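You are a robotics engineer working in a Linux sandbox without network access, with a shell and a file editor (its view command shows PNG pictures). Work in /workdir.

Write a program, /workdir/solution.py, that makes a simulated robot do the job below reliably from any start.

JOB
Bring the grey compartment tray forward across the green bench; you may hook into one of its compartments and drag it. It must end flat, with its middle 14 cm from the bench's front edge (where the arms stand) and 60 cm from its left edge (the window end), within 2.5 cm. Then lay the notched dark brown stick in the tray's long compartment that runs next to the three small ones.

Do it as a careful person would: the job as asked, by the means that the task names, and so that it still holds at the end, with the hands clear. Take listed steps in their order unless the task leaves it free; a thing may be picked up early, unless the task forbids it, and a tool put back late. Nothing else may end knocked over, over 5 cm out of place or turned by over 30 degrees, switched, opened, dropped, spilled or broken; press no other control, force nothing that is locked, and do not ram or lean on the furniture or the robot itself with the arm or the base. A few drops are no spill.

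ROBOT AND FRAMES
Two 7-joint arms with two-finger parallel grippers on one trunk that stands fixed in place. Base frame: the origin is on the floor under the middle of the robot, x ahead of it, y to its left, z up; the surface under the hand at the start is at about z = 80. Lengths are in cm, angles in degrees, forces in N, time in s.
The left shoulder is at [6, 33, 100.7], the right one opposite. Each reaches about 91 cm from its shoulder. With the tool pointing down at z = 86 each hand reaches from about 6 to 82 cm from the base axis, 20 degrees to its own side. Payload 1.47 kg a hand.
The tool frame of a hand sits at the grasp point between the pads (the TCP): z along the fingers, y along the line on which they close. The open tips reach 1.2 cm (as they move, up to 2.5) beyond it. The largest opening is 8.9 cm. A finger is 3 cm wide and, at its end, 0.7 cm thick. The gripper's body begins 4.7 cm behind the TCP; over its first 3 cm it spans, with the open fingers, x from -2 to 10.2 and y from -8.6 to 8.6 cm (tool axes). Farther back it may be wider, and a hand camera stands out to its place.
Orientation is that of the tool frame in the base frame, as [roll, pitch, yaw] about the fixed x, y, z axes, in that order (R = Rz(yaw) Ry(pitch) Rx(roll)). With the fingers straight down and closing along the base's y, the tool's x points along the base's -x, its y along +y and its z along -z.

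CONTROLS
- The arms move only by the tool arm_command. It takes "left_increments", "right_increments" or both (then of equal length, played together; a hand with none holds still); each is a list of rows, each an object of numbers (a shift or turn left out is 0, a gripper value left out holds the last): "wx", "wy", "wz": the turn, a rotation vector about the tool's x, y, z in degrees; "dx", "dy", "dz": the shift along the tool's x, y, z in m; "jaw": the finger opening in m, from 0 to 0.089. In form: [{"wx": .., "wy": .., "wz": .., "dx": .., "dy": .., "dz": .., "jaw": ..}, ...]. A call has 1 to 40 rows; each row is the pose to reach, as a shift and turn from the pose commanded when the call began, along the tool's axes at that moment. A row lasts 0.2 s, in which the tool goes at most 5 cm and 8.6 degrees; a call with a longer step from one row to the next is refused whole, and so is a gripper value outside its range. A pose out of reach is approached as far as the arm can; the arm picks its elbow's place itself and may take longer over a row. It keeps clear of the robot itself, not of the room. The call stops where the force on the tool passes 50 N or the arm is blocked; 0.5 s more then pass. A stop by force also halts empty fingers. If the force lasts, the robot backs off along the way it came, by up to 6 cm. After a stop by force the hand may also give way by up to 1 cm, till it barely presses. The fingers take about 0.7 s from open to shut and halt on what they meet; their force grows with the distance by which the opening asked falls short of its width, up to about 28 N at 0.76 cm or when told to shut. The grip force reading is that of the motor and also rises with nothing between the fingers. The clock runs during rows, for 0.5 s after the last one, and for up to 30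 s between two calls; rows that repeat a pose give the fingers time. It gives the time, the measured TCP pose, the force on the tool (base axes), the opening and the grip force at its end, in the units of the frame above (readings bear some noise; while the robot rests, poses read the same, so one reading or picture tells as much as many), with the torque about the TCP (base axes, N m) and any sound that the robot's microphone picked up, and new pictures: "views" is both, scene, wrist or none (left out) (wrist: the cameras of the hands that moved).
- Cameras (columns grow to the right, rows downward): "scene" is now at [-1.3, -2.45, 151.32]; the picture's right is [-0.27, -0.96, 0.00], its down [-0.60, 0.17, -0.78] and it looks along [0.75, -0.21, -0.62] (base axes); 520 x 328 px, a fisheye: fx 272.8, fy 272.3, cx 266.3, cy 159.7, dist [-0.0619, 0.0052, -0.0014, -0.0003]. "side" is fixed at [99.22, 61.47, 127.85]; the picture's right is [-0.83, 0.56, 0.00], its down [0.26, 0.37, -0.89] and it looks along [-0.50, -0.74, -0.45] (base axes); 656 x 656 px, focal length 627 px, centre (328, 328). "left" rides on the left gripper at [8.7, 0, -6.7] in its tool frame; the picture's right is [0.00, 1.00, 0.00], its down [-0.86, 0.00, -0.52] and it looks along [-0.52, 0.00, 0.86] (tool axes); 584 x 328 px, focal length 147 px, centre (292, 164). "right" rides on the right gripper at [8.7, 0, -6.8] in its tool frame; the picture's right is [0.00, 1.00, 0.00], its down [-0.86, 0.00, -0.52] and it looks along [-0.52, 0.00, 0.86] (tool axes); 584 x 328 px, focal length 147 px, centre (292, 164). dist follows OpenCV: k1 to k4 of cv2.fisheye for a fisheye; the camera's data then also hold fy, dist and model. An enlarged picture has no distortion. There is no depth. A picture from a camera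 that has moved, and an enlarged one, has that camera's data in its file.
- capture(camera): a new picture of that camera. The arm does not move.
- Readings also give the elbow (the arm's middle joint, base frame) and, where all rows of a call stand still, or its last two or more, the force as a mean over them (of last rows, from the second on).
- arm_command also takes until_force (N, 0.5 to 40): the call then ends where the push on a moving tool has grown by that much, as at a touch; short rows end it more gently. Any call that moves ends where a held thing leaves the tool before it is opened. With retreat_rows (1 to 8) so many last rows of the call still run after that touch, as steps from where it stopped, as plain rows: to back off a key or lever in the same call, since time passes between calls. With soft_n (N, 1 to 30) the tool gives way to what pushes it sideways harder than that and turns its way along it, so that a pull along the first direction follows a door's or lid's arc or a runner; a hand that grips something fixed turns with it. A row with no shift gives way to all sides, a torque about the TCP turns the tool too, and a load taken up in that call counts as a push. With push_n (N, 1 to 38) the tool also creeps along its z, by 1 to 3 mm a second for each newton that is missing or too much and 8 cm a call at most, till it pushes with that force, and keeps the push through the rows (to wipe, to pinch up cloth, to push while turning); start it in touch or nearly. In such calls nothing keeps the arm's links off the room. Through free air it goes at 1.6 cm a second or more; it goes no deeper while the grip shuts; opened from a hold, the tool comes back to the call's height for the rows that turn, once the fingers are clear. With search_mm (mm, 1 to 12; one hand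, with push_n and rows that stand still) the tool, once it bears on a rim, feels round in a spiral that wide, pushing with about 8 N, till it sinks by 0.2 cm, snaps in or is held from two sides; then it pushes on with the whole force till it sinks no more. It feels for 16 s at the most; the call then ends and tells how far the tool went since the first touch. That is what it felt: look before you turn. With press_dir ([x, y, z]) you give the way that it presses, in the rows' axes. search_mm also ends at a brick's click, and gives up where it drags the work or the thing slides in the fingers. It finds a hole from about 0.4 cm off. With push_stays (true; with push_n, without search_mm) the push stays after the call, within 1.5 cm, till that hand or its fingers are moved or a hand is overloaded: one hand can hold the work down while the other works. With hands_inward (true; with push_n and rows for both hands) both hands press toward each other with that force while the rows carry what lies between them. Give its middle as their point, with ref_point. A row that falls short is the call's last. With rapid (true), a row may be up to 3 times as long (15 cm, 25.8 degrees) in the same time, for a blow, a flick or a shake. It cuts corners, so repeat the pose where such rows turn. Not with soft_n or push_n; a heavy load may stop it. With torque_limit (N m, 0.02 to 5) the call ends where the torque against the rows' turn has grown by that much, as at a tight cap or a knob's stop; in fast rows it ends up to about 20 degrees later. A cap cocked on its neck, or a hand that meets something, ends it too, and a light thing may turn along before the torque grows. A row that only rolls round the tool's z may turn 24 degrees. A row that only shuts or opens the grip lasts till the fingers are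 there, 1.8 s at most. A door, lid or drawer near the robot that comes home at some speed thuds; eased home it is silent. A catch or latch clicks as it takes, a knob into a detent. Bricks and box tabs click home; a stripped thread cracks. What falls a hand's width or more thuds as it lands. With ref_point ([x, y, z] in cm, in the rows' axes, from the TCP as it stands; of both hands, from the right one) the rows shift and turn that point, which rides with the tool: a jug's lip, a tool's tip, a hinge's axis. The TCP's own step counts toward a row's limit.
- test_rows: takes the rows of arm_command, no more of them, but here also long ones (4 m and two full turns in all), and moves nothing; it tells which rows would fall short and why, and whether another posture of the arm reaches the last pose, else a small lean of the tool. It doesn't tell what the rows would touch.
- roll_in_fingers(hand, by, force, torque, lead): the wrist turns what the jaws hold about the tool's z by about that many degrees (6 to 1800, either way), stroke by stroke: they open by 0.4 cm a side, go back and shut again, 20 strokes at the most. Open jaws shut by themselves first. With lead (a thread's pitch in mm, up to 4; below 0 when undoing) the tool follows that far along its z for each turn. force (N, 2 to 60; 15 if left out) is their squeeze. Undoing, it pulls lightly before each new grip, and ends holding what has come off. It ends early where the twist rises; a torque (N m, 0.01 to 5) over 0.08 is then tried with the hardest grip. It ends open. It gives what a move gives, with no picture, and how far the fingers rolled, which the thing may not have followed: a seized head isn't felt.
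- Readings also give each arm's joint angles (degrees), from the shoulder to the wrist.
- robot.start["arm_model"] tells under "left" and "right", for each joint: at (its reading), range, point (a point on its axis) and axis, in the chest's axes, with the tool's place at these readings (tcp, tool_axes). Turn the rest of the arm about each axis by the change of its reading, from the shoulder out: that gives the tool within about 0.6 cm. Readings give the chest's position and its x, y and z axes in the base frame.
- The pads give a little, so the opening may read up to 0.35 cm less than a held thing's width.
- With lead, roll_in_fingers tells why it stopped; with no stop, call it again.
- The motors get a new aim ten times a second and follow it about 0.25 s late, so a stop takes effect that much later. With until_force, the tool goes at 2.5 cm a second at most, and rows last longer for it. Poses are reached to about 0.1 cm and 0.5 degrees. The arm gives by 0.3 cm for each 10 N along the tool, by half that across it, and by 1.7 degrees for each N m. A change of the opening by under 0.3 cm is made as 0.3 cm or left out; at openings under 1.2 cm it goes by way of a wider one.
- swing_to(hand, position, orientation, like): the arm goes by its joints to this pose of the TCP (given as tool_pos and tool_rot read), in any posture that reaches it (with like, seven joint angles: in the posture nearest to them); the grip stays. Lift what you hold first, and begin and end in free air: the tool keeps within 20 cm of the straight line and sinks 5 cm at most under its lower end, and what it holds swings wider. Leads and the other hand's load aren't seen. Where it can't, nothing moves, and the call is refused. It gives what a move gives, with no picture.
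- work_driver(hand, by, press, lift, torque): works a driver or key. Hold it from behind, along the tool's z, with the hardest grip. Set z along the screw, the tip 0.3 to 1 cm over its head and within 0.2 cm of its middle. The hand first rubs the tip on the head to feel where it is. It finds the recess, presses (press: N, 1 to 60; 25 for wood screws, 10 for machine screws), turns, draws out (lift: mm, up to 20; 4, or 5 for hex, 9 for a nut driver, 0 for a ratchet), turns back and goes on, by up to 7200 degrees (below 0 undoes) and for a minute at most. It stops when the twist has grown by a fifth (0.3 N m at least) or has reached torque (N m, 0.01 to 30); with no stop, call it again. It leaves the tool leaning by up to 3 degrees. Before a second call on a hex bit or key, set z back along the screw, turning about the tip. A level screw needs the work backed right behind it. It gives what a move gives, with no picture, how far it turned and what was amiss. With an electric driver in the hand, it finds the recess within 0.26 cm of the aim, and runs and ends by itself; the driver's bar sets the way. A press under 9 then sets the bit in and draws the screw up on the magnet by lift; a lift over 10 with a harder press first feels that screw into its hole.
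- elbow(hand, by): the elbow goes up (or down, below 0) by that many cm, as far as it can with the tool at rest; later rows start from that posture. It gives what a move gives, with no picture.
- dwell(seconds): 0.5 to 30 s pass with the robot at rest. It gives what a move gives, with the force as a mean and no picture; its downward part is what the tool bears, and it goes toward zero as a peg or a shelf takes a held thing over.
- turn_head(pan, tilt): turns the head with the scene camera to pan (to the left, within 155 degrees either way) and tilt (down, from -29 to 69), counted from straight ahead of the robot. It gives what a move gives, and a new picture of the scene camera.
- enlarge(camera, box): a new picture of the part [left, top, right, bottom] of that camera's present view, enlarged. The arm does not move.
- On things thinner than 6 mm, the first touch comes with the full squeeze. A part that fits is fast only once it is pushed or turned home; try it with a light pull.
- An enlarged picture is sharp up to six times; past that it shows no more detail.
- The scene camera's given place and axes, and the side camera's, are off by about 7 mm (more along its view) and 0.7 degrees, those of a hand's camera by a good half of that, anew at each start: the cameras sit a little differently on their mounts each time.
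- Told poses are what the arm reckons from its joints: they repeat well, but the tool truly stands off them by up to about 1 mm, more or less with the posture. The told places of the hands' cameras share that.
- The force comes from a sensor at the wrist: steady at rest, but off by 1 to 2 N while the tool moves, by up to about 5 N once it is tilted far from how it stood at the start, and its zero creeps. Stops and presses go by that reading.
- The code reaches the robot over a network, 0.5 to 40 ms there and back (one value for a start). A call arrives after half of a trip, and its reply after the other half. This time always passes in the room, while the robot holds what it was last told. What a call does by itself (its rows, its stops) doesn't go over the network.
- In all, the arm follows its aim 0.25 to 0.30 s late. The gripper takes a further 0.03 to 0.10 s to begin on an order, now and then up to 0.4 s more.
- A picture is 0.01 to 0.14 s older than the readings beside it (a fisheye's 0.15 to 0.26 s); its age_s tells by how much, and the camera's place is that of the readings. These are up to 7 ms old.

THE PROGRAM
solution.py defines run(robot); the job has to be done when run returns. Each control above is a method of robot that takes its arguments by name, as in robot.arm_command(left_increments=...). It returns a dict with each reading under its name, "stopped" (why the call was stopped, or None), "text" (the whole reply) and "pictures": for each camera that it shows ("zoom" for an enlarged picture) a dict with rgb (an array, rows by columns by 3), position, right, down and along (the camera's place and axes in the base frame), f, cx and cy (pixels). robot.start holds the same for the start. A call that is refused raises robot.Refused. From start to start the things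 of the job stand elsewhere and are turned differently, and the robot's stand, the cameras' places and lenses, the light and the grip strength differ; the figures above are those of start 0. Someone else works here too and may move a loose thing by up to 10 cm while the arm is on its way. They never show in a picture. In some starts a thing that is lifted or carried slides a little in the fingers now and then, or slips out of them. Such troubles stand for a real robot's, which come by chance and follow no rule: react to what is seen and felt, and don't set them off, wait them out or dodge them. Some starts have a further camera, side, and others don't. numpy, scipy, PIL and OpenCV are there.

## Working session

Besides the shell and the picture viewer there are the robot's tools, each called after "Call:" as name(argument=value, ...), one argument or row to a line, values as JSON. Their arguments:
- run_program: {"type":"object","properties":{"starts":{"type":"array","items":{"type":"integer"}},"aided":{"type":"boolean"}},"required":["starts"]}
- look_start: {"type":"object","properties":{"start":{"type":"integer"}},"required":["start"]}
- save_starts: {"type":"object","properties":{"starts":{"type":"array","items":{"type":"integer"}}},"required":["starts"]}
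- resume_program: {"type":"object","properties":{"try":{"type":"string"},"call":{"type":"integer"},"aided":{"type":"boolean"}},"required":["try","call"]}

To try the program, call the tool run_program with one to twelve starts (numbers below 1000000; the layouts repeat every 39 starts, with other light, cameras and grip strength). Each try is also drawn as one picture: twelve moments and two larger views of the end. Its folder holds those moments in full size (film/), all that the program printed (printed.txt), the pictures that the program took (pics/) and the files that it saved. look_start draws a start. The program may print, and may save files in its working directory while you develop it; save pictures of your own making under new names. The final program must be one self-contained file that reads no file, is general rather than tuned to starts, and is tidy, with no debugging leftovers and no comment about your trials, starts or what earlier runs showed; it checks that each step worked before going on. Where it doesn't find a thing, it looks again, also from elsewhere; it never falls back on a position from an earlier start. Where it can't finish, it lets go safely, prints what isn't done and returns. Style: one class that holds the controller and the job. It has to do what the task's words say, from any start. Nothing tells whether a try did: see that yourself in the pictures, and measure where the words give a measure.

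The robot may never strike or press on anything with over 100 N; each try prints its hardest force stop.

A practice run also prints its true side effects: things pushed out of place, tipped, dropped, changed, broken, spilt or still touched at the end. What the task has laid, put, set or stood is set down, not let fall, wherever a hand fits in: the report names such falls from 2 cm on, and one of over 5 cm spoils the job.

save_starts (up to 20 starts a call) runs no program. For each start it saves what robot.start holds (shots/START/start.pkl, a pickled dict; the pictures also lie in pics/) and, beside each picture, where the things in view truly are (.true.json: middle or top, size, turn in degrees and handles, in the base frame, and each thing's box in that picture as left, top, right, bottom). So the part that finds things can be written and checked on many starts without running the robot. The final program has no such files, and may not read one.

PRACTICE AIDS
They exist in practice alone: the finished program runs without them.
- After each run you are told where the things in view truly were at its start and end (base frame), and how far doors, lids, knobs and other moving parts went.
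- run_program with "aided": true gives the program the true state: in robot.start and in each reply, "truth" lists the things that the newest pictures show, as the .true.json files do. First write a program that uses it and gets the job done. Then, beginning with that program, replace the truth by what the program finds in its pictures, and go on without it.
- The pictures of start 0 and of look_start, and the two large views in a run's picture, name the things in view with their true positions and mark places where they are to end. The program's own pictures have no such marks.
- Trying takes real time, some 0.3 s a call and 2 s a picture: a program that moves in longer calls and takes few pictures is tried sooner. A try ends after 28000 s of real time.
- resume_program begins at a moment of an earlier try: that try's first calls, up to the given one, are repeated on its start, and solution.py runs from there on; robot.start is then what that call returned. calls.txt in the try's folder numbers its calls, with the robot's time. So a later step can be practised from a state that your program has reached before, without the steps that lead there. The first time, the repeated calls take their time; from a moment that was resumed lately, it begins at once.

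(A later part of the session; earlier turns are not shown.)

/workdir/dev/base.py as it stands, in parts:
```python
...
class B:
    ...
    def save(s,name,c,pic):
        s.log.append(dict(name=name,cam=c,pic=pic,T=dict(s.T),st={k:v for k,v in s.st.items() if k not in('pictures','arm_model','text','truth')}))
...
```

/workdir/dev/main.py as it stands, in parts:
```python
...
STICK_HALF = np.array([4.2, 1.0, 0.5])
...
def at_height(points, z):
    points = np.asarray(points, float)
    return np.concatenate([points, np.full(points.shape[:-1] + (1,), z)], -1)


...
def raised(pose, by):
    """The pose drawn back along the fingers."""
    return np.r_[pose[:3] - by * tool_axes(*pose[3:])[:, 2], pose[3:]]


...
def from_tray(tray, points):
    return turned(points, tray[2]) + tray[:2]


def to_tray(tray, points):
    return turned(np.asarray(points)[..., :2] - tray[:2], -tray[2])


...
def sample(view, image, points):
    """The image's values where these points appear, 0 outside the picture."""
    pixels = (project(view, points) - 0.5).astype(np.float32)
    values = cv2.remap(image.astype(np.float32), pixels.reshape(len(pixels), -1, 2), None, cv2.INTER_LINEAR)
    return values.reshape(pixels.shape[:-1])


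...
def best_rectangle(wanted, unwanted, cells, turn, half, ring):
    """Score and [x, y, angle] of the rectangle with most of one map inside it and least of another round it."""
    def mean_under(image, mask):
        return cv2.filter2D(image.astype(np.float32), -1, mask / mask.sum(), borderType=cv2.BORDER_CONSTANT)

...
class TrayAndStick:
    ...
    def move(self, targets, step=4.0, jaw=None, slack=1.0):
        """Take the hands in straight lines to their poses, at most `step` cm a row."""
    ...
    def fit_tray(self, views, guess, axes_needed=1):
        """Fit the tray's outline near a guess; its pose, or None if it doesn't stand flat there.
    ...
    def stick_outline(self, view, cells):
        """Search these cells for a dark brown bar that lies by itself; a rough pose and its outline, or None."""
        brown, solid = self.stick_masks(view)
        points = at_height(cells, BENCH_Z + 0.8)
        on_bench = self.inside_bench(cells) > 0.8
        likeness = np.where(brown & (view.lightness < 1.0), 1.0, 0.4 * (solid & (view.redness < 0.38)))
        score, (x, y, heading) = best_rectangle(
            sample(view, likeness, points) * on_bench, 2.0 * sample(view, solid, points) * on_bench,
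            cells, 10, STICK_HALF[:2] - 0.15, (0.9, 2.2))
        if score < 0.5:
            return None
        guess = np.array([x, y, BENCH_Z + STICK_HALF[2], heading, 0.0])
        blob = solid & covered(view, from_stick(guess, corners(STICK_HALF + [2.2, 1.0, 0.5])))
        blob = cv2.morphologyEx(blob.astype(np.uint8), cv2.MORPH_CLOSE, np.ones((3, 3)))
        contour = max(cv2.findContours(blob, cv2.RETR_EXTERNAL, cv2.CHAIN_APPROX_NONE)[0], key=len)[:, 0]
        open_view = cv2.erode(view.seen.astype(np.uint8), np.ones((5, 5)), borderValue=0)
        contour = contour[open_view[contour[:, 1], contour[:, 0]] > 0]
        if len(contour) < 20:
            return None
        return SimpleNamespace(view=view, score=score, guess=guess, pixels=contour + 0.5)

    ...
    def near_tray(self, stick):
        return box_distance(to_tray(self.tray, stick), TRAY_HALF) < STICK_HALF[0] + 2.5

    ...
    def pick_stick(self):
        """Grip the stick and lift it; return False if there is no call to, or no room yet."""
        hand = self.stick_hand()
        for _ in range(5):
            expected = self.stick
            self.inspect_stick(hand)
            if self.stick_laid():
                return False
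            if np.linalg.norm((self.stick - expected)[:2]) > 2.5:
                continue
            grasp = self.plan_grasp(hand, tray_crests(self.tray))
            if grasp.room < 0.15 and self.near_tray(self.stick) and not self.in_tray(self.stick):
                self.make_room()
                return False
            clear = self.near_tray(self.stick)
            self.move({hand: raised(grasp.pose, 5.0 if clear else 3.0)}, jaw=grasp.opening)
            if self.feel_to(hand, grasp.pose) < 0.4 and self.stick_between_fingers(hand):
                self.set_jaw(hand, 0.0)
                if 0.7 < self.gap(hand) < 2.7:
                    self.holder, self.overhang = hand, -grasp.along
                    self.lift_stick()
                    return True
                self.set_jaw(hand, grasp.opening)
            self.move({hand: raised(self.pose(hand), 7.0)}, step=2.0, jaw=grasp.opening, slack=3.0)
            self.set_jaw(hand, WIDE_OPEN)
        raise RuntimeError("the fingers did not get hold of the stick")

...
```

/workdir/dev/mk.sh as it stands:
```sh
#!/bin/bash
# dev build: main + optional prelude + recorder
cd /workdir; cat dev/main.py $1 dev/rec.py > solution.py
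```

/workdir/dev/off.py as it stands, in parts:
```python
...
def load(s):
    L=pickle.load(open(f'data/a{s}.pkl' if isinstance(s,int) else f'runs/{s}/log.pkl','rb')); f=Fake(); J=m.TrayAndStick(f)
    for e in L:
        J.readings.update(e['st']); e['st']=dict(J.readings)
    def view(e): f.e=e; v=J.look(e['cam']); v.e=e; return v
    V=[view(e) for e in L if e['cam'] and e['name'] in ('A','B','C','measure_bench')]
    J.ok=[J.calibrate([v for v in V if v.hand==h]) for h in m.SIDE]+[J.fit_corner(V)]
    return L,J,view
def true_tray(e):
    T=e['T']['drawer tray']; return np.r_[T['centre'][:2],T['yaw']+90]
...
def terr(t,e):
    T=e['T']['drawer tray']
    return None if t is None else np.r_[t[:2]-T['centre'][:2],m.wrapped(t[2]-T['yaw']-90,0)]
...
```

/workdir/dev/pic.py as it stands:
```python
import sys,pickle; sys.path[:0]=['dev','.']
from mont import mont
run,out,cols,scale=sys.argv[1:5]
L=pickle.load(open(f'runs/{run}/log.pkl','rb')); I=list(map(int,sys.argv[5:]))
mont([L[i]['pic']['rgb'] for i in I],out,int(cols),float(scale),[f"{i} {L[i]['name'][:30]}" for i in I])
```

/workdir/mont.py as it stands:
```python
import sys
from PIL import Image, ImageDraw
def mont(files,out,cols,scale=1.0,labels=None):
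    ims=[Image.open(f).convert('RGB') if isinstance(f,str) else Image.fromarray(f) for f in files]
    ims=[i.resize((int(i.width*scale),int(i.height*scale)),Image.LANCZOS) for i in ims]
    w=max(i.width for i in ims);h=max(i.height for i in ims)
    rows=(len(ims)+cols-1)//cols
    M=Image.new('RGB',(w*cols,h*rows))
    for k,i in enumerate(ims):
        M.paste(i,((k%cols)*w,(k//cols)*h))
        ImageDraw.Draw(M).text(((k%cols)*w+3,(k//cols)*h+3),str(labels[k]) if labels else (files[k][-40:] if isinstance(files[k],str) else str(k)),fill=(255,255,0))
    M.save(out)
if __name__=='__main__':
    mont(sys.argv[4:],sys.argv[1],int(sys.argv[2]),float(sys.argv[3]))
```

View /workdir/pics/a.png

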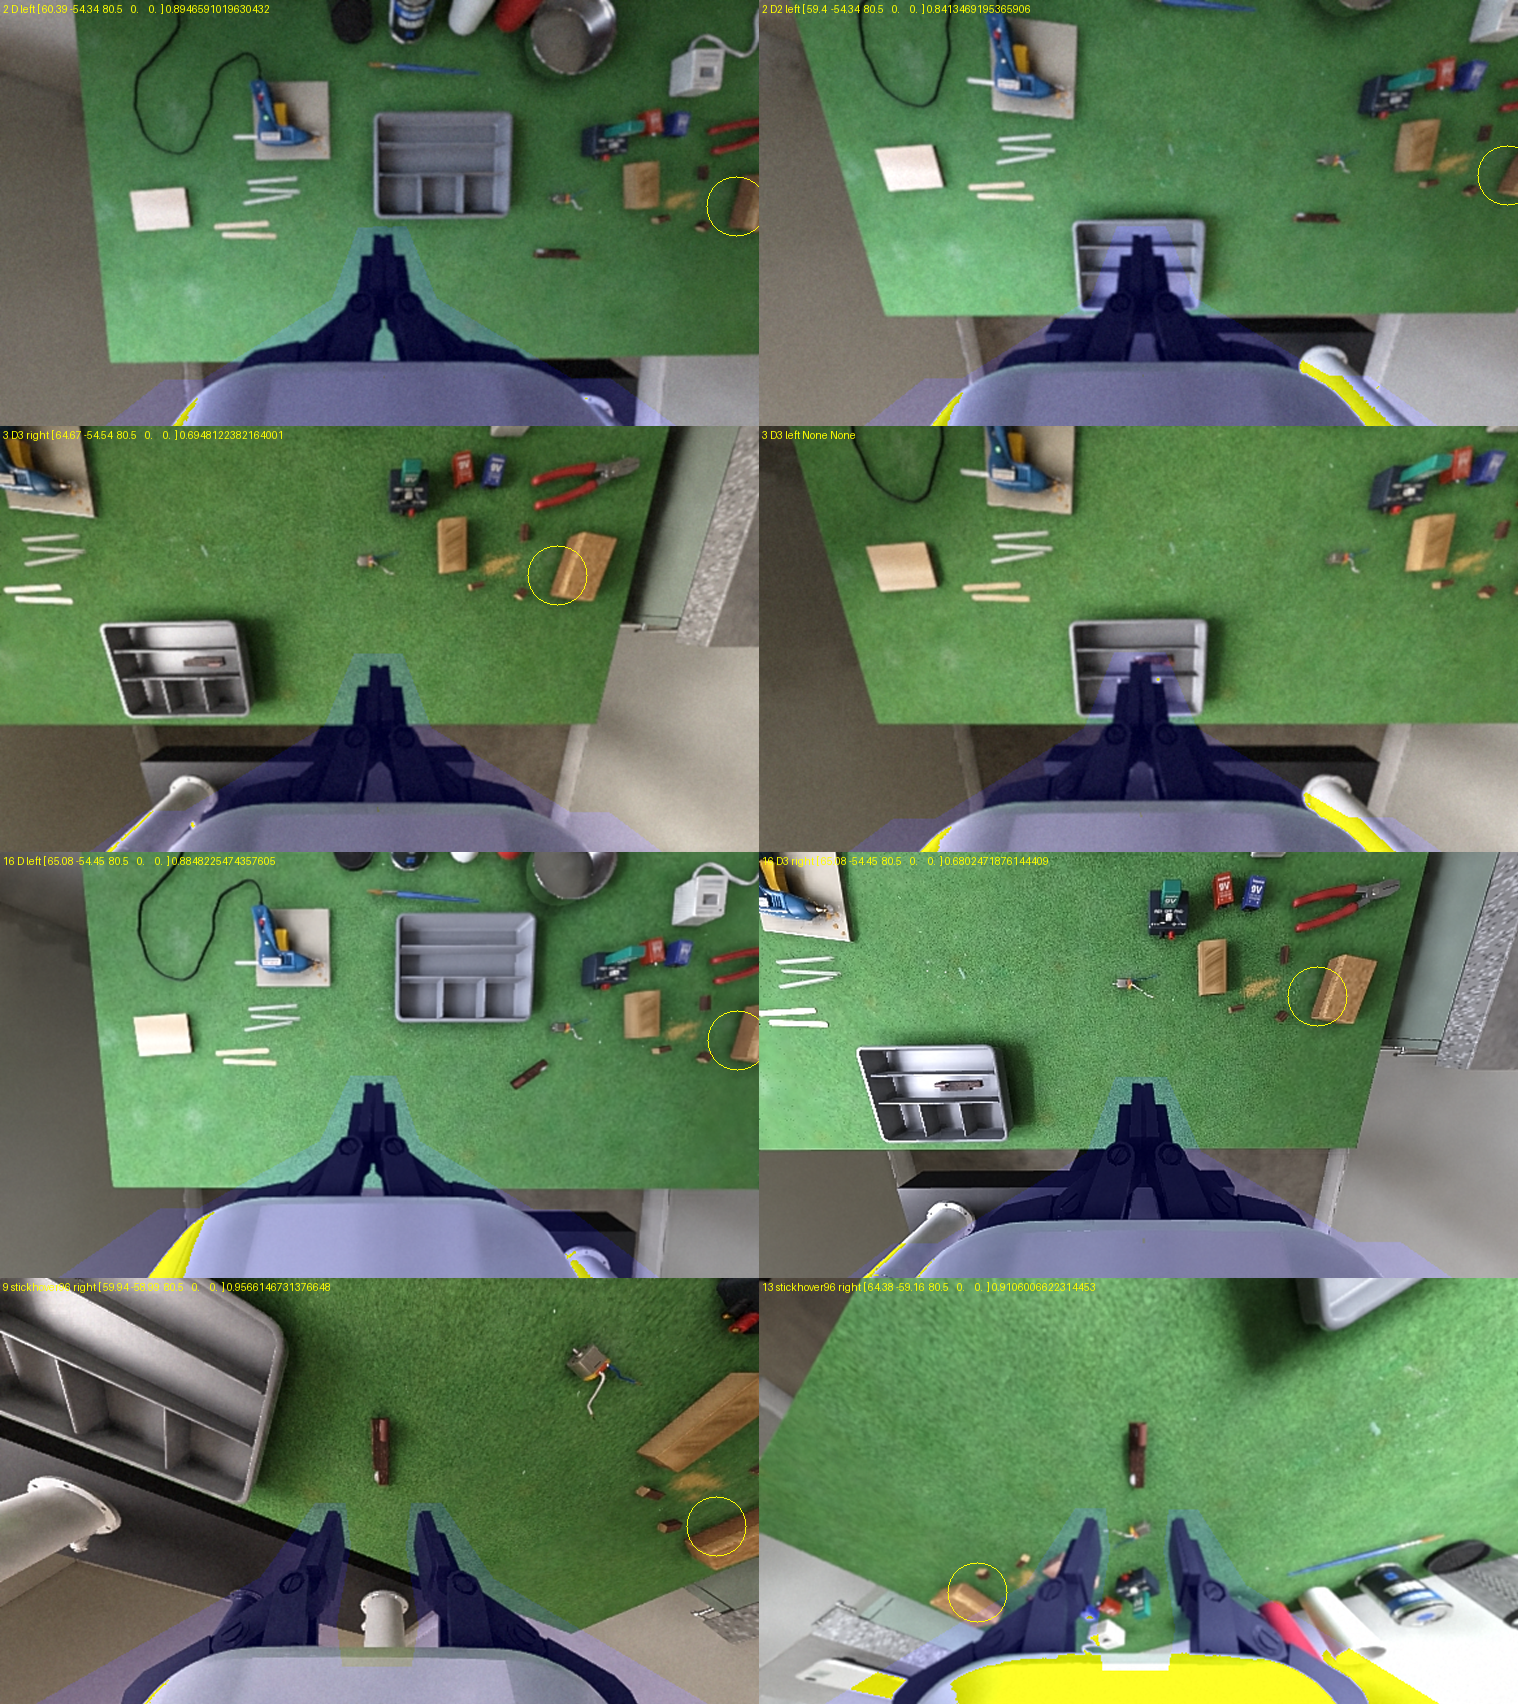

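```bash
cd /workdir; cat > dev/t1.py <<'EOF'
import sys; sys.path[:0]=['dev','.']
from off import *
import cv2
from PIL import Image, ImageDraw
W=1500; im=Image.new('RGB',(W,9*110),'white'); d=ImageDraw.Draw(im)
xs=np.arange(-3.5,6.5,.02); X=lambda x:(x+3.5)/10*W
for x in (-1.45,4.25,1.4): d.line([X(x),0,X(x),990],fill='red')
for x in np.arange(-3.5,6.5,.5): d.line([X(x),0,X(x),8],fill='black')
for k,s in enumerate((0,1,2,3,6,9,13,16,18)):
    L,J,view=load(s)
    e=[e for e in L if e['name']=='over'][0]; t=true_tray(e); v=view(e)
    f=J.fit_tray([v],t); t[2]=f[2]
    for ys,col in((np.arange(-2,2,.2),'blue'),(np.arange(2,8,.2),'green')):
        P=m.at_height(m.from_tray(t,np.stack(np.meshgrid(xs,ys,indexing='ij'),-1)),m.DIVIDER_Z)
        g=np.median(np.log(m.sample(v,v.grey,P)+10),1)
        d.line([(X(x),k*110+55-(y-np.median(g))*90) for x,y in zip(xs,g)],fill=col)
    d.text((3,k*110+10),f"{s} {terr(f,e)} eye {m.to_tray(t,v.position)}",fill='black')
im.save('pics/a.png')
EOF
python3 dev/t1.py
```

```text
(no output)
```

View /workdir/pics/a.png

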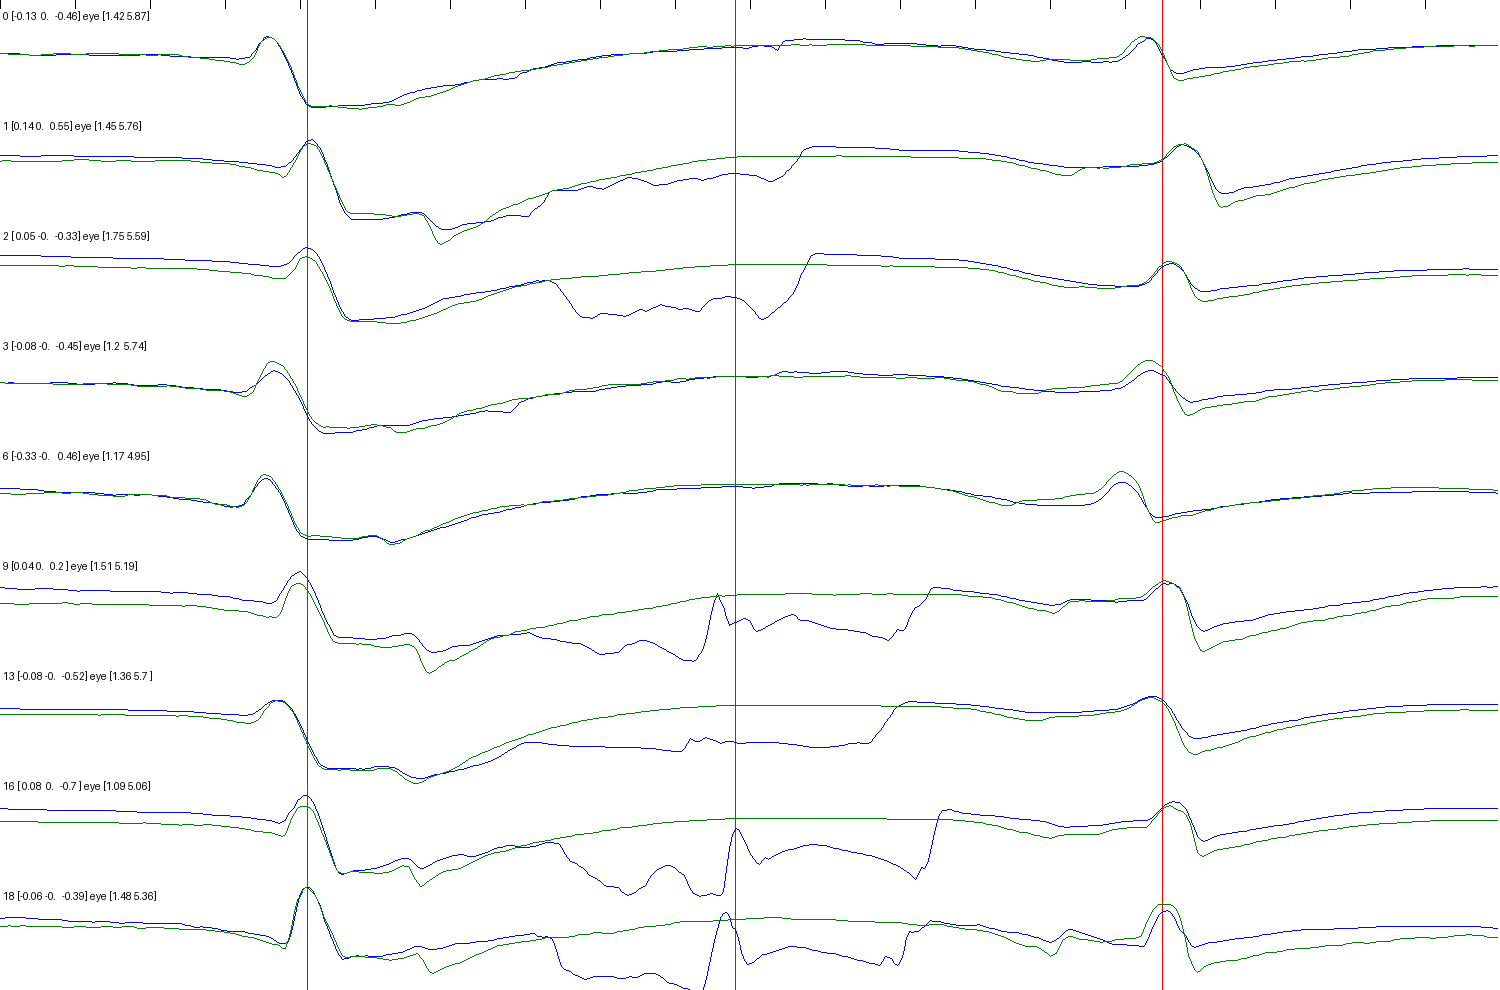

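```bash
cd /workdir; cat > dev/ed.py <<'EOF'
class Ed:
    def __init__(s,p='dev/main.py'): s.p=p; s.s=open(p).read()
    def rep(s,a,b):
        assert s.s.count(a)==1,(s.s.count(a),a)
        s.s=s.s.replace(a,b)
    def between(s,a,b,new):
        assert s.s.count(a)==1,(s.s.count(a),a)
        i=s.s.index(a); j=s.s.index(b,i); s.s=s.s[:i]+new+s.s[j:]
    def save(s): open(s.p,'w').write(s.s)
EOF
python3 - <<'EOF'
import sys; sys.path.insert(0,'dev')
from ed import Ed
e=Ed()
e.rep("borderType=cv2.BORDER_CONSTANT)","borderType=cv2.BORDER_REPLICATE)")
e.rep('''        score, (x, y, heading) = best_rectangle(
            sample(view, likeness, points) * on_bench, 2.0 * sample(view, solid, points) * on_bench,
            cells, 10, STICK_HALF[:2] - 0.15, (0.9, 2.2))
''','''        crowding = 2.0 * sample(view, solid, points) + 0.8 * (1 - sample(view, np.ones(view.shape), points))
        score, (x, y, heading) = best_rectangle(sample(view, likeness, points) * on_bench, crowding * on_bench,
                                                cells, 10, STICK_HALF[:2] - 0.15, (0.9, 2.2))
''')
e.rep("            clear = self.near_tray(self.stick)\n            self.move({hand: raised(grasp.pose, 5.0 if clear else 3.0)}, jaw=grasp.opening)",
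"            self.move({hand: raised(grasp.pose, 5.0 if self.near_tray(self.stick) else 3.0)}, jaw=grasp.opening)")
e.save()
EOF
python3 dev/off.py 2 3 9 13 16 | cut -c1-150 | grep -v "^   D tray.*xx"; dev/mk.sh
```

```text
2 [np.True_, np.True_, True] goal err [-0.58 -0.  ] [ 1.   -0.02] t 0.6
   D tray [ 0.07  0.12 -0.3 ] stick [ 0.26 -0.03 -0.   -4.03  0.  ] [0.75, None] False 0.8
   D2 tray [ 0.37  0.18 -0.01] stick [ 0.02 -0.09 -0.   -2.32  0.  ] [0.76, 0.75] False 0.8
   D3 tray [0.34 0.16 0.06] stick [ -0.78   0.63   0.   -10.69   0.  ] [None, 0.79] True 0.8
      trayh [ 0.05  0.05 -0.19]; pinch [ 0.19 -0.05 -0.16]; drag2 [ 0.09 -0.07  0.23]; stick [ 0.16  0.02 -0.   -0.82  0.  ]; stick [ 0.12  0.03 -0.  
3 [np.True_, np.True_, True] goal err [ 0.02 -0.2 ] [ 1. -0.] t 0.6
   D tray [-0.1   0.11 -0.1 ] stick [ 0.13 -0.24 -0.   -2.69  0.  ] [0.84, 0.8] False 0.8
   D2 tray [-0.06  0.05 -0.12] stick [ 0.06 -0.31 -0.   -1.61  0.  ] [0.91, 0.87] False 0.8
   D3 tray [-0.    0.06 -0.03] stick None [None, None] False 0.8
      trayh [-0.06  0.02 -0.1 ]; pinch [ 0.06 -0.02 -0.25]; drag2 [ 0.06 -0.04 -0.32]; stick [ 0.12 -0.09 -0.   -0.23  0.  ]; gate [ 0.01 -0.11 -0.7 ]
9 [np.True_, np.True_, True] goal err [-0.37 -0.31] [ 1.   -0.01] t 0.6
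   D tray [ 0.04 -0.02  0.16] stick [-0.04 -0.06 -0.   -0.49  0.  ] [0.89, None] False 0.8
   D2 tray [0.06 0.   0.16] stick [-0.01 -0.03 -0.   -0.89  0.  ] [0.92, 0.75] False 0.9
   D3 tray [0.1  0.03 0.32] stick [ 0.11 -0.12  0.    4.99  0.  ] [None, 0.93] True 0.8
      trayh [-0.16  0.05  0.21]; pinch [-0.13  0.09  0.25]; drag2 [-0.06  0.04  0.51]; stick [ 0.11 -0.1  -0.    1.26  0.  ]; gate [ 0.04 -0.02  0.23]
13 [np.True_, np.True_, True] goal err [-0.27  0.18] [ 1.   -0.01] t 0.6
   D tray [-0.09 -0.05 -0.23] stick [ 0.35 -0.14 -0.   -1.05  0.  ] [0.93, None] False 0.9
   D2 tray [ 0.    0.12 -0.52] stick [ 0.22 -0.   -0.   -2.43  0.  ] [0.92, 0.72] False 0.9
   D3 tray [-0.04  0.11 -0.46] stick [  0.64  -0.36   0.   -13.02   0.  ] [0.68, 0.59] True 0.9
      trayh [-0.03 -0.   -0.27]; pinch [ 0.01  0.02 -0.01]; drag2 [ 0.8  -0.05 -0.81]; stick [ 0.    0.   -0.   -1.62  0.  ]; gate [-0.02 -0.08 -0.79]
16 [np.True_, np.True_, True] goal err [ 0.1  -0.11] [1. 0.] t 0.6
   D tray [ 0.02 -0.09  0.03] stick [ 0.09 -0.14 -0.   -1.54  0.  ] [0.85, 0.8] False 0.9
   D2 tray [ 0.22  0.01 -0.51] stick [ 0.08 -0.11 -0.   -2.07  0.  ] [0.85, 0.81] False 0.8
   D3 tray [ 0.24  0.02 -0.56] stick [ 0.59  0.11  0.   12.86  0.  ] [None, 0.66] True 0.8
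      trayh [-0.02  0.01  0.2 ]; pinch [ 0.03  0.01 -0.01]; drag2 [ 0.04 -0.03 -0.26]; stick [-0.18 -0.07 -0.   -1.    0.  ]; gate [ 0.16 -0.16 -0.81]
```

Call:
run_program(
  starts=[0,1,2,3],
  aided=true,
)

```text
start 0: the program ran to its end; ended at 69 s after 56 calls; force stops 0; side effects: none; picture: runs/008_start0/film.png
truly, at the start (base frame, cm): drawer tray middle [80.7, 5.8, 81.7], turned -90.0 degrees; green bench front strip top [50.5, 0.0, 80.0], turned -90.0 degrees; notched wooden stick middle [61.5, -20.8, 80.9], turned -113.0 degrees; tray top [82.1, 5.8, 80.4], turned -90.0 degrees
truly, at the end (base frame, cm): drawer tray middle [51.0, 15.0, 81.8], turned -89.0 degrees; green bench front strip top [50.5, 0.0, 80.0], turned -90.0 degrees; notched wooden stick middle [52.3, 11.9, 81.3], turned -179.0 degrees; tray top [52.4, 15.0, 80.4], turned -89.0 degrees; wired motor middle [72.5, -22.3, 80.8], turned 90.0 degrees; black push-in terminal middle [80.7, -29.1, 80.9], turned to 0.0 degrees (shut 0.0, open 90.0); hot glue stick middle [74.6, 36.5, 80.3], turned 177.0 degrees; hot glue stick middle [72.9, 38.1, 80.3], turned -171.0 degrees; battery box switch middle [82.6, -30.0, 83.0], slid to -0.0 (shut 0.0, open 0.8); lolly stick middle [65.3, 42.5, 80.1], turned -92.0 degrees; red push-in terminal middle [80.7, -30.9, 80.9], turned to 0.0 degrees (shut 0.0, open 90.0); sawn pine block middle [75.0, -38.5, 81.0], turned 5.0 degrees; rechargeable block battery middle [85.0, -30.0, 83.8], turned -90.0 degrees; hot glue stick middle [76.7, 37.0, 80.3], turned 4.0 degrees; wood offcut middle [68.0, -44.0, 80.5], turned -75.0 degrees; lolly stick middle [67.5, 44.0, 80.1], turned -87.0 degrees
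truly, parts that move: battery box switch slides from 0 (shut) to 8 (open) mm: -0 at the start, -0 to -0 on the way, -0 at the end; red push-in terminal turns from 0 (shut) to 90 (open) degrees: 0 at the start, 0 to 0 on the way, 0 at the end; black push-in terminal turns from 0 (shut) to 90 (open) degrees: 0 at the start, 0 to 0 on the way, 0 at the end; glue gun trigger slides from 0 (shut) to 12 (open) mm: -0 at the start, -0 to -0 on the way, -0 at the end; glue gun switch slides from 0 (shut) to 8 (open) mm: 8 at the start, 8 to 8 on the way, 8 at the end
Done: the tray stands 0.1 cm from its place and the stick lies in it.
clock 68.9 calls 57 cpu 3.8

start 1: the program ran to its end; ended at 63 s after 53 calls; force stops 0; side effects: none; picture: runs/008_start1/film.png
truly, at the start (base frame, cm): drawer tray middle [69.1, 3.6, 81.7], turned -90.0 degrees; green bench front strip top [40.5, 0.0, 80.0], turned -90.0 degrees; notched wooden stick middle [52.9, -10.9, 80.9], turned 146.0 degrees; tray top [70.5, 3.6, 80.4], turned -90.0 degrees; wired motor middle [62.5, -22.3, 80.8], turned 90.0 degrees; white motor lead middle [61.4, -25.3, 80.9]; white motor lead end middle [60.2, -27.9, 80.1], turned 26.0 degrees; blue motor lead middle [63.3, -25.6, 80.9]; lolly stick middle [55.3, 42.5, 80.1], turned -92.0 degrees; hot glue stick middle [62.9, 38.1, 80.3], turned -171.0 degrees; hot glue stick middle [64.7, 36.5, 80.3], turned 177.0 degrees; sawn pine block middle [65.0, -38.5, 81.0], turned 5.0 degrees; wood offcut middle [58.0, -44.0, 80.5], turned -75.0 degrees; lolly stick middle [57.5, 44.0, 80.1], turned -87.0 degrees; rechargeable block battery middle [75.0, -30.0, 83.8], turned -90.0 degrees; hot glue stick middle [66.7, 37.0, 80.3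], turned 4.0 degrees
truly, at the end (base frame, cm): drawer tray middle [40.7, 15.1, 81.8], turned -89.0 degrees; green bench front strip top [40.5, 0.0, 80.0], turned -90.0 degrees; notched wooden stick middle [42.2, 11.9, 81.3], turned -179.0 degrees; tray top [42.1, 15.1, 80.4], turned -89.0 degrees; wired motor middle [62.5, -22.3, 80.8], turned 90.0 degrees; white motor lead middle [61.4, -25.3, 80.9]; blue motor lead middle [63.3, -25.6, 80.9]; white motor lead end middle [60.2, -27.9, 80.1], turned 26.0 degrees; rechargeable block battery middle [75.0, -30.0, 83.8], turned -90.0 degrees; battery box middle [73.8, -30.0, 81.3], turned -90.0 degrees; push-on toy wheel middle [92.1, -15.4, 105.5], turned -90.0 degrees; hot glue stick middle [64.7, 36.5, 80.3], turned 177.0 degrees; push-on toy wheel middle [92.1, -11.4, 105.5], turned -90.0 degrees; sawn pine block middle [65.0, -38.5, 81.0], turned 5.0 degrees; hot glue stick middle [62.9, 38.1, 80.3], turned -171.0 degrees; hot glue stick middle [66.7, 37.0, 80.3], turned 4.0 degrees
truly, parts that move: glue gun trigger slides from 0 (shut) to 12 (open) mm: -0 at the start, -0 to -0 on the way, -0 at the end; black push-in terminal turns from 0 (shut) to 90 (open) degrees: 0 at the start, 0 to 0 on the way, 0 at the end; battery box switch slides from 0 (shut) to 8 (open) mm: -0 at the start, -0 to -0 on the way, -0 at the end; red push-in terminal turns from 0 (shut) to 90 (open) degrees: 0 at the start, 0 to 0 on the way, 0 at the end; glue gun switch slides from 0 (shut) to 8 (open) mm: 8 at the start, 8 to 8 on the way, 8 at the end
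Done: the tray stands 0.1 cm from its place and the stick lies in it.
clock 63.2 calls 54 cpu 3.7

start 2: the program ran to its end; ended at 57 s after 46 calls; force stops 0; side effects: none; picture: runs/008_start2/film.png
truly, at the start (base frame, cm): drawer tray middle [68.9, 7.9, 81.7], turned -90.0 degrees; green bench front strip top [40.5, 5.0, 80.0], turned -90.0 degrees; notched wooden stick middle [50.8, -17.0, 80.9], turned 178.0 degrees; tray top [70.3, 7.9, 80.4], turned -90.0 degrees; wired motor middle [62.5, -17.3, 80.8], turned 90.0 degrees; lolly stick middle [55.3, 47.5, 80.1], turned -92.0 degrees; hot glue stick middle [62.9, 43.1, 80.3], turned -171.0 degrees; hot glue stick middle [64.6, 41.5, 80.3], turned 177.0 degrees; lolly stick middle [57.5, 49.0, 80.1], turned -87.0 degrees; hot glue stick middle [66.7, 42.0, 80.3], turned 4.0 degrees; wood offcut middle [58.0, -39.0, 80.5], turned -75.0 degrees
truly, at the end (base frame, cm): drawer tray middle [40.9, 20.0, 81.8], turned -90.0 degrees; green bench front strip top [40.5, 5.0, 80.0], turned -90.0 degrees; notched wooden stick middle [42.5, 16.9, 81.3], turned 180.0 degrees; tray top [42.3, 20.0, 80.4], turned -90.0 degrees; wired motor middle [62.5, -17.3, 80.8], turned 90.0 degrees; battery box switch middle [72.6, -25.0, 83.0], slid to -0.0 (shut 0.0, open 0.8); rechargeable block battery middle [75.0, -25.0, 83.8], turned -90.0 degrees; black push-in terminal middle [70.7, -24.1, 80.9], turned to 0.0 degrees (shut 0.0, open 90.0); sawn pine block middle [65.0, -33.5, 81.0], turned 5.0 degrees; battery box middle [73.9, -25.0, 81.3], turned -90.0 degrees; wood offcut middle [58.0, -39.0, 80.5], turned -75.0 degrees; hot glue stick middle [64.6, 41.5, 80.3], turned 177.0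 degrees; hot glue stick middle [62.9, 43.1, 80.3], turned -171.0 degrees; rechargeable block battery middle [77.3, -34.5, 80.8], turned -78.0 degrees; hot glue stick middle [66.7, 42.0, 80.3], turned 4.0 degrees; bottom right parts cabinet drawer middle [96.5, -19.0, 107.0], slid to 0.0 (shut 0.0, open 12.5)
truly, parts that move: battery box switch slides from 0 (shut) to 8 (open) mm: -0 at the start, -0 to -0 on the way, -0 at the end; black push-in terminal turns from 0 (shut) to 90 (open) degrees: 0 at the start, 0 to 0 on the way, 0 at the end; red push-in terminal turns from 0 (shut) to 90 (open) degrees: 0 at the start, 0 to 0 on the way, 0 at the end; bottom right parts cabinet drawer slides from 0 (shut) to 125 (open) mm: 0 at the start, 0 to 0 on the way, 0 at the end; glue gun trigger slides from 0 (shut) to 12 (open) mm: -0 at the start, -0 to -0 on the way, -0 at the end; wired motor shaft turns from 0 (shut) to 360 (open) degrees: 0 at the start, 0 to 0 on the way, 0 at the end
Done: the tray stands 0.2 cm from its place and the stick lies in it.
clock 57.2 calls 47 cpu 3.4

start 3: the program ran to its end; ended at 66 s after 55 calls; force stops 0; side effects: none; picture: runs/008_start3/film.png
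truly, at the start (base frame, cm): drawer tray middle [74.2, 2.8, 81.7], turned -90.0 degrees; green bench front strip top [45.5, 5.0, 80.0], turned -90.0 degrees; notched wooden stick middle [49.3, 0.9, 80.9], turned 117.0 degrees; tray top [75.6, 2.8, 80.4], turned -90.0 degrees; wired motor middle [67.5, -17.3, 80.8], turned 90.0 degrees; black push-in terminal middle [75.7, -24.1, 80.9], turned to 0.0 degrees (shut 0.0, open 90.0); sawn pine block middle [70.0, -33.5, 81.0], turned 5.0 degrees; wood offcut middle [63.0, -39.0, 80.5], turned -75.0 degrees; battery box switch middle [77.5, -25.0, 83.0], slid to -0.0 (shut 0.0, open 0.8); rechargeable block battery middle [80.0, -25.0, 83.8], turned -90.0 degrees; battery box middle [78.8, -25.0, 81.3], turned -90.0 degrees; lolly stick middle [60.3, 47.5, 80.1], turned -92.0 degrees
truly, at the end (base frame, cm): drawer tray middle [45.9, 19.9, 81.8], turned -90.0 degrees; green bench front strip top [45.5, 5.0, 80.0], turned -90.0 degrees; notched wooden stick middle [47.9, 20.7, 81.3], turned 173.0 degrees; tray top [47.3, 19.9, 80.4], turned -90.0 degrees; wired motor middle [67.5, -17.3, 80.8], turned 90.0 degrees; battery box switch middle [77.5, -25.0, 83.0], slid to -0.0 (shut 0.0, open 0.8); black push-in terminal middle [75.7, -24.1, 80.9], turned to 0.0 degrees (shut 0.0, open 90.0); sawn pine block middle [70.0, -33.5, 81.0], turned 5.0 degrees; rechargeable block battery middle [80.0, -25.0, 83.8], turned -90.0 degrees; wood offcut middle [63.0, -39.0, 80.5], turned -75.0 degrees; battery box middle [78.8, -25.0, 81.3], turned -90.0 degrees; hot glue stick middle [69.7, 41.5, 80.3], turned 177.0 degrees; hot glue stick middle [67.9, 43.1, 80.3], turned -171.0 degrees; hot glue stick middle [71.7, 42.0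, 80.3], turned 4.0 degrees; lolly stick middle [60.3, 47.5, 80.1], turned -92.0 degrees; rechargeable block battery middle [82.3, -34.5, 80.8], turned -78.0 degrees
truly, parts that move: black push-in terminal turns from 0 (shut) to 90 (open) degrees: 0 at the start, 0 to 0 on the way, 0 at the end; battery box switch slides from 0 (shut) to 8 (open) mm: -0 at the start, -0 to -0 on the way, -0 at the end; red push-in terminal turns from 0 (shut) to 90 (open) degrees: 0 at the start, 0 to 0 on the way, 0 at the end; glue gun trigger slides from 0 (shut) to 12 (open) mm: -0 at the start, -0 to -0 on the way, -0 at the end
Looking again: the stick slipped out of the fingers.
Done: the tray stands 0.3 cm from its place and the stick lies in it.
clock 65.7 calls 56 cpu 5.7
```

```bash
cd /workdir; python3 dev/trace.py 008_start3 9 | cut -c1-210; python3 dev/trace.py 008_start1 25 | cut -c1-210
```

```text
9 12 mv move<survey l[ 56.   17.  109.9   0.2  24.1] g8.9 r[ 56.  -16.9 110.1   0.1  24.1] g8.9
10 0 PIC survey left
11 0 PIC survey right tray=[74.1  2.9 -0.2] true[74.2  2.8 81.7],0,0
12 14 mv move<survey l[ 62.   26.1 108.    0.2  32. ] g8.9 r[ 62.  -26.1 108.   -0.3  31.9] g8.9
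13 0 PIC survey left
14 0 PIC survey right tray=[74.1  2.9 -0.2] true[74.2  2.8 81.7],0,0
15 16 mv move<survey l[ 45.9  14.  108.   -0.1  15.3] g8.9 r[ 46.  -14.  108.    0.   15.2] g8.9
16 0 PIC survey left
17 0 PIC survey right tray=[74.4  2.7 -0.2] true[74.2  2.8 81.7],0,0 stick=[49.1  1.  80.5 25.3  0. ] true[49.3  0.9 80.9],207,0
18 20 mv move<approach<take_divider<drag_tray l[68.9  6.8 90.8 -0.2 19.6] g8.9 r[ 46. -45. 104.   0.  -0.] g8.9
19 21 mv set_jaw<take_divider<drag_tray l[68.9  6.8 90.8 -0.2 19.6] g3.5
20 0 PIC take_divider<drag_tray left tray=[74.2  2.8 -0.1] true[74.2  2.8 81.7],0,0
21 22 mv move<take_divider<drag_tray l[68.7  6.9 87.5 -0.2 20.1] g3.5
22 24 mv feel_to<take_divider<drag_tray l[68.7  6.9 83.9 -0.2 20.1] g3.5
23 26 mv set_jaw<take_divider<drag_tray l[68.7  6.9 83.9 -0.2 20. ] g0.4
24 0 PIC take_divider<drag_tray left tray=[74.3  2.8 -0.5] true[74.2  2.9 81.8],0,0
25 29 mv move<drag_tray l[58.3 24.9 84.  -0.2 19.9] g0.4
26 0 PIC drag_tray left tray=[64.  20.9 -0.3] true[63.9 20.9 81.8],0,0
27 32 mv move<drag_tray l[40.3 23.9 83.9 -0.1 20.3] g0.4
28 0 PIC drag_tray left tray=[46.  19.9 -0.3] true[45.9 19.9 81.8],0,0
29 33 mv set_jaw<drag_tray l[40.3 23.9 83.9 -0.1 20.3] g2.0
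30 35 mv move<rise<drag_tray l[40.3 23.9 91.9 -0.1 20.2] g2.0
31 37 mv move<survey l[ 56.1  17.  110.    0.1  23.9] g8.9 r[ 56.  -17.  110.    0.1  23.9] g8.9
32 0 PIC survey left
33 0 PIC survey right tray=[45.9 20.2 -0.1] true[45.9 19.9 81.8],0,0
34 39 mv move<survey l[ 62.   26.1 107.9   0.   32. ] g8.9 r[ 62.  -26.2 107.9   0.   31.9] g8.9
35 0 PIC survey left
36 0 PIC survey right tray=[46.1 20.   0. ] true[45.9 19.9 81.8],0,0
37 42 mv move<survey l[ 46.   14.  108.    0.   15.1] g8.9 r[ 46.  -13.8 108.   -0.2  15. ] g8.9
38 0 PIC survey left
39 0 PIC survey right tray=[45.9 20.  -0.3] true[45.9 19.9 81.8],0,0 stick=[49.1  1.1 80.5 26.2  0. ] true[49.3  0.9 80.9],207,0
40 48 mv move<approach<inspect_stick<pick_stick l[  56.3    4.7   92.9 -153.9   20. ] g8.9 r[ 46.1 -45.1 103.9   0.2   0.2] g8.9
41 0 PIC inspect_stick<pick_stick left
42 49 mv move<approach<inspect_stick<pick_stick l[  50.     1.5   93.1 -153.7    0.2] g8.9 r[ 45.9 -45.  104.   -0.3   0. ] g8.9
43 0 PIC inspect_stick<pick_stick left tray=[46.1 20.1 -0.3] true[45.9 19.9 81.8],0,0 stick=[49.3  1.1 80.5 27.2  0. ] true[49.3  0.9 80.9],207,0
44 51 mv move<pick_stick l[  49.3    1.1   87.7 -152.7   -0.1] g4.5
45 54 mv feel_to<pick_stick l[  49.2    1.1   82.7 -152.8   -0.1] g4.5
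46 0 PIC stick_between_fingers<pick_stick left
47 55 mv set_jaw<pick_stick l[  49.2    1.1   82.7 -152.8    0. ] g2.0
48 56 mv move<lift_stick<pick_stick l[  49.3    1.1   87.5 -152.8   -0.1] g2.0
49 59 mv move<lay_in_tray l[  48.1   25.9   87.3 -111.6    0.3] g0.0 STOP stopped in row 10 (left hand): the held 
50 60 mv set_jaw<let_go l[  48.1   25.9   87.3 -111.6    0.3] g2.0
51 62 mv move<rise<let_go l[  48.1   25.9   91.5 -111.6    0.2] g2.0
52 66 mv move<survey l[ 56.   17.  110.    0.1  23.8] g8.9 r[ 56.  -16.9 110.    0.1  23.9] g8.9
53 0 PIC survey left
54 0 PIC survey right tray=[45.9 20.2  0. ] true[45.9 19.9 81.8],0,0 stick=[47.8 20.5 80.9 77.9  0. ] true[47.9 20.7 81.3],263,0
55 0 mv end 
25 0 PIC take_divider<drag_tray left tray=[64.7  8.2  0.5] true[64.6  8.2 81.8],0,0
26 32 mv move<drag_tray l[39.  18.3 84.   0.7 20.2] g0.4
27 0 PIC drag_tray left tray=[44.7 14.2  0.7] true[44.6 14.3 81.8],0,0
28 33 mv move<drag_tray l[35.  19.1 84.1  0.6 20.1] g0.4
29 0 PIC drag_tray left tray=[40.6 15.   0.8] true[40.6 15.1 81.8],1,0
30 34 mv set_jaw<drag_tray l[35.  19.1 84.1  0.6 20.1] g2.0
31 36 mv move<rise<drag_tray l[35.  19.  92.   0.6 20.1] g2.0
32 39 mv move<survey l[ 56.1  17.  110.    0.1  23.8] g8.9 r[ 56.  -16.8 109.9  -0.   23.8] g8.9
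33 0 PIC survey left
34 0 PIC survey right tray=[40.6 15.1  1.1] true[40.6 15.1 81.8],1,0 stick=[ 52.9 -10.9  80.5  55.5   0. ] true[ 52.9 -10.9  80.9],236,0
35 42 mv move<approach<inspect_stick<pick_stick l[ 46.1  45.1 104.   -0.4  -0.1] g8.9 r[ 51.7 -12.5  92.9  55.6   0.4] g8.9
36 0 PIC inspect_stick<pick_stick right stick=[ 53.1 -10.8  80.5  56.6   0. ] true[ 52.9 -10.9  80.9],236,0
37 44 mv move<pick_stick r[ 53.1 -10.8  85.7  56.6  -0.1] g4.5
38 46 mv feel_to<pick_stick r[ 53.1 -10.8  82.8  56.6  -0.1] g4.5
39 0 PIC stick_between_fingers<pick_stick right
40 47 mv set_jaw<pick_stick r[ 53.1 -10.8  82.8  56.6   0. ] g2.0
41 49 mv move<lift_stick<pick_stick r[ 53.1 -10.8  87.5  56.6   0.2] g2.0
42 51 mv move<lay_in_tray r[42.4 -3.5 87.5 91.  -0.3] g2.0
43 0 PIC lay_in_tray right tray=[40.7 15.1  0.4] true[40.6 15.1 81.8],1,0
44 53 mv move<lay_in_tray r[42.1 12.1 87.5 90.7  0.1] g2.0
45 0 PIC lay_in_tray right tray=[40.7 15.1  0.7] true[40.6 15.1 81.8],1,0
46 54 mv move<lay_in_tray r[42.2 12.  86.9 90.6  0.1] g2.0
47 56 mv feel_to<set_down<lay_in_tray r[42.1 12.1 83.2 90.7  0.2] g2.0 STOP stopped in row 3 (right hand): the force
48 58 mv set_jaw<set_down<lay_in_tray r[42.1 12.1 83.2 90.7 -0.3] g2.4
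49 60 mv move<set_down<lay_in_tray r[42.2 12.  89.5 90.7 -0.1] g2.4
50 63 mv move<survey l[ 56.   16.9 110.    0.2  23.7] g8.9 r[ 56.  -17.1 109.9   0.2  24.3] g8.8
51 0 PIC survey left
52 0 PIC survey right tray=[40.8 15.   1.1] true[40.7 15.1 81.8],1,0 stick=[ 42.1  11.6  80.9 -92.7   0. ] true[42.2 11.9 81.3],-89,0
53 0 mv end 
```

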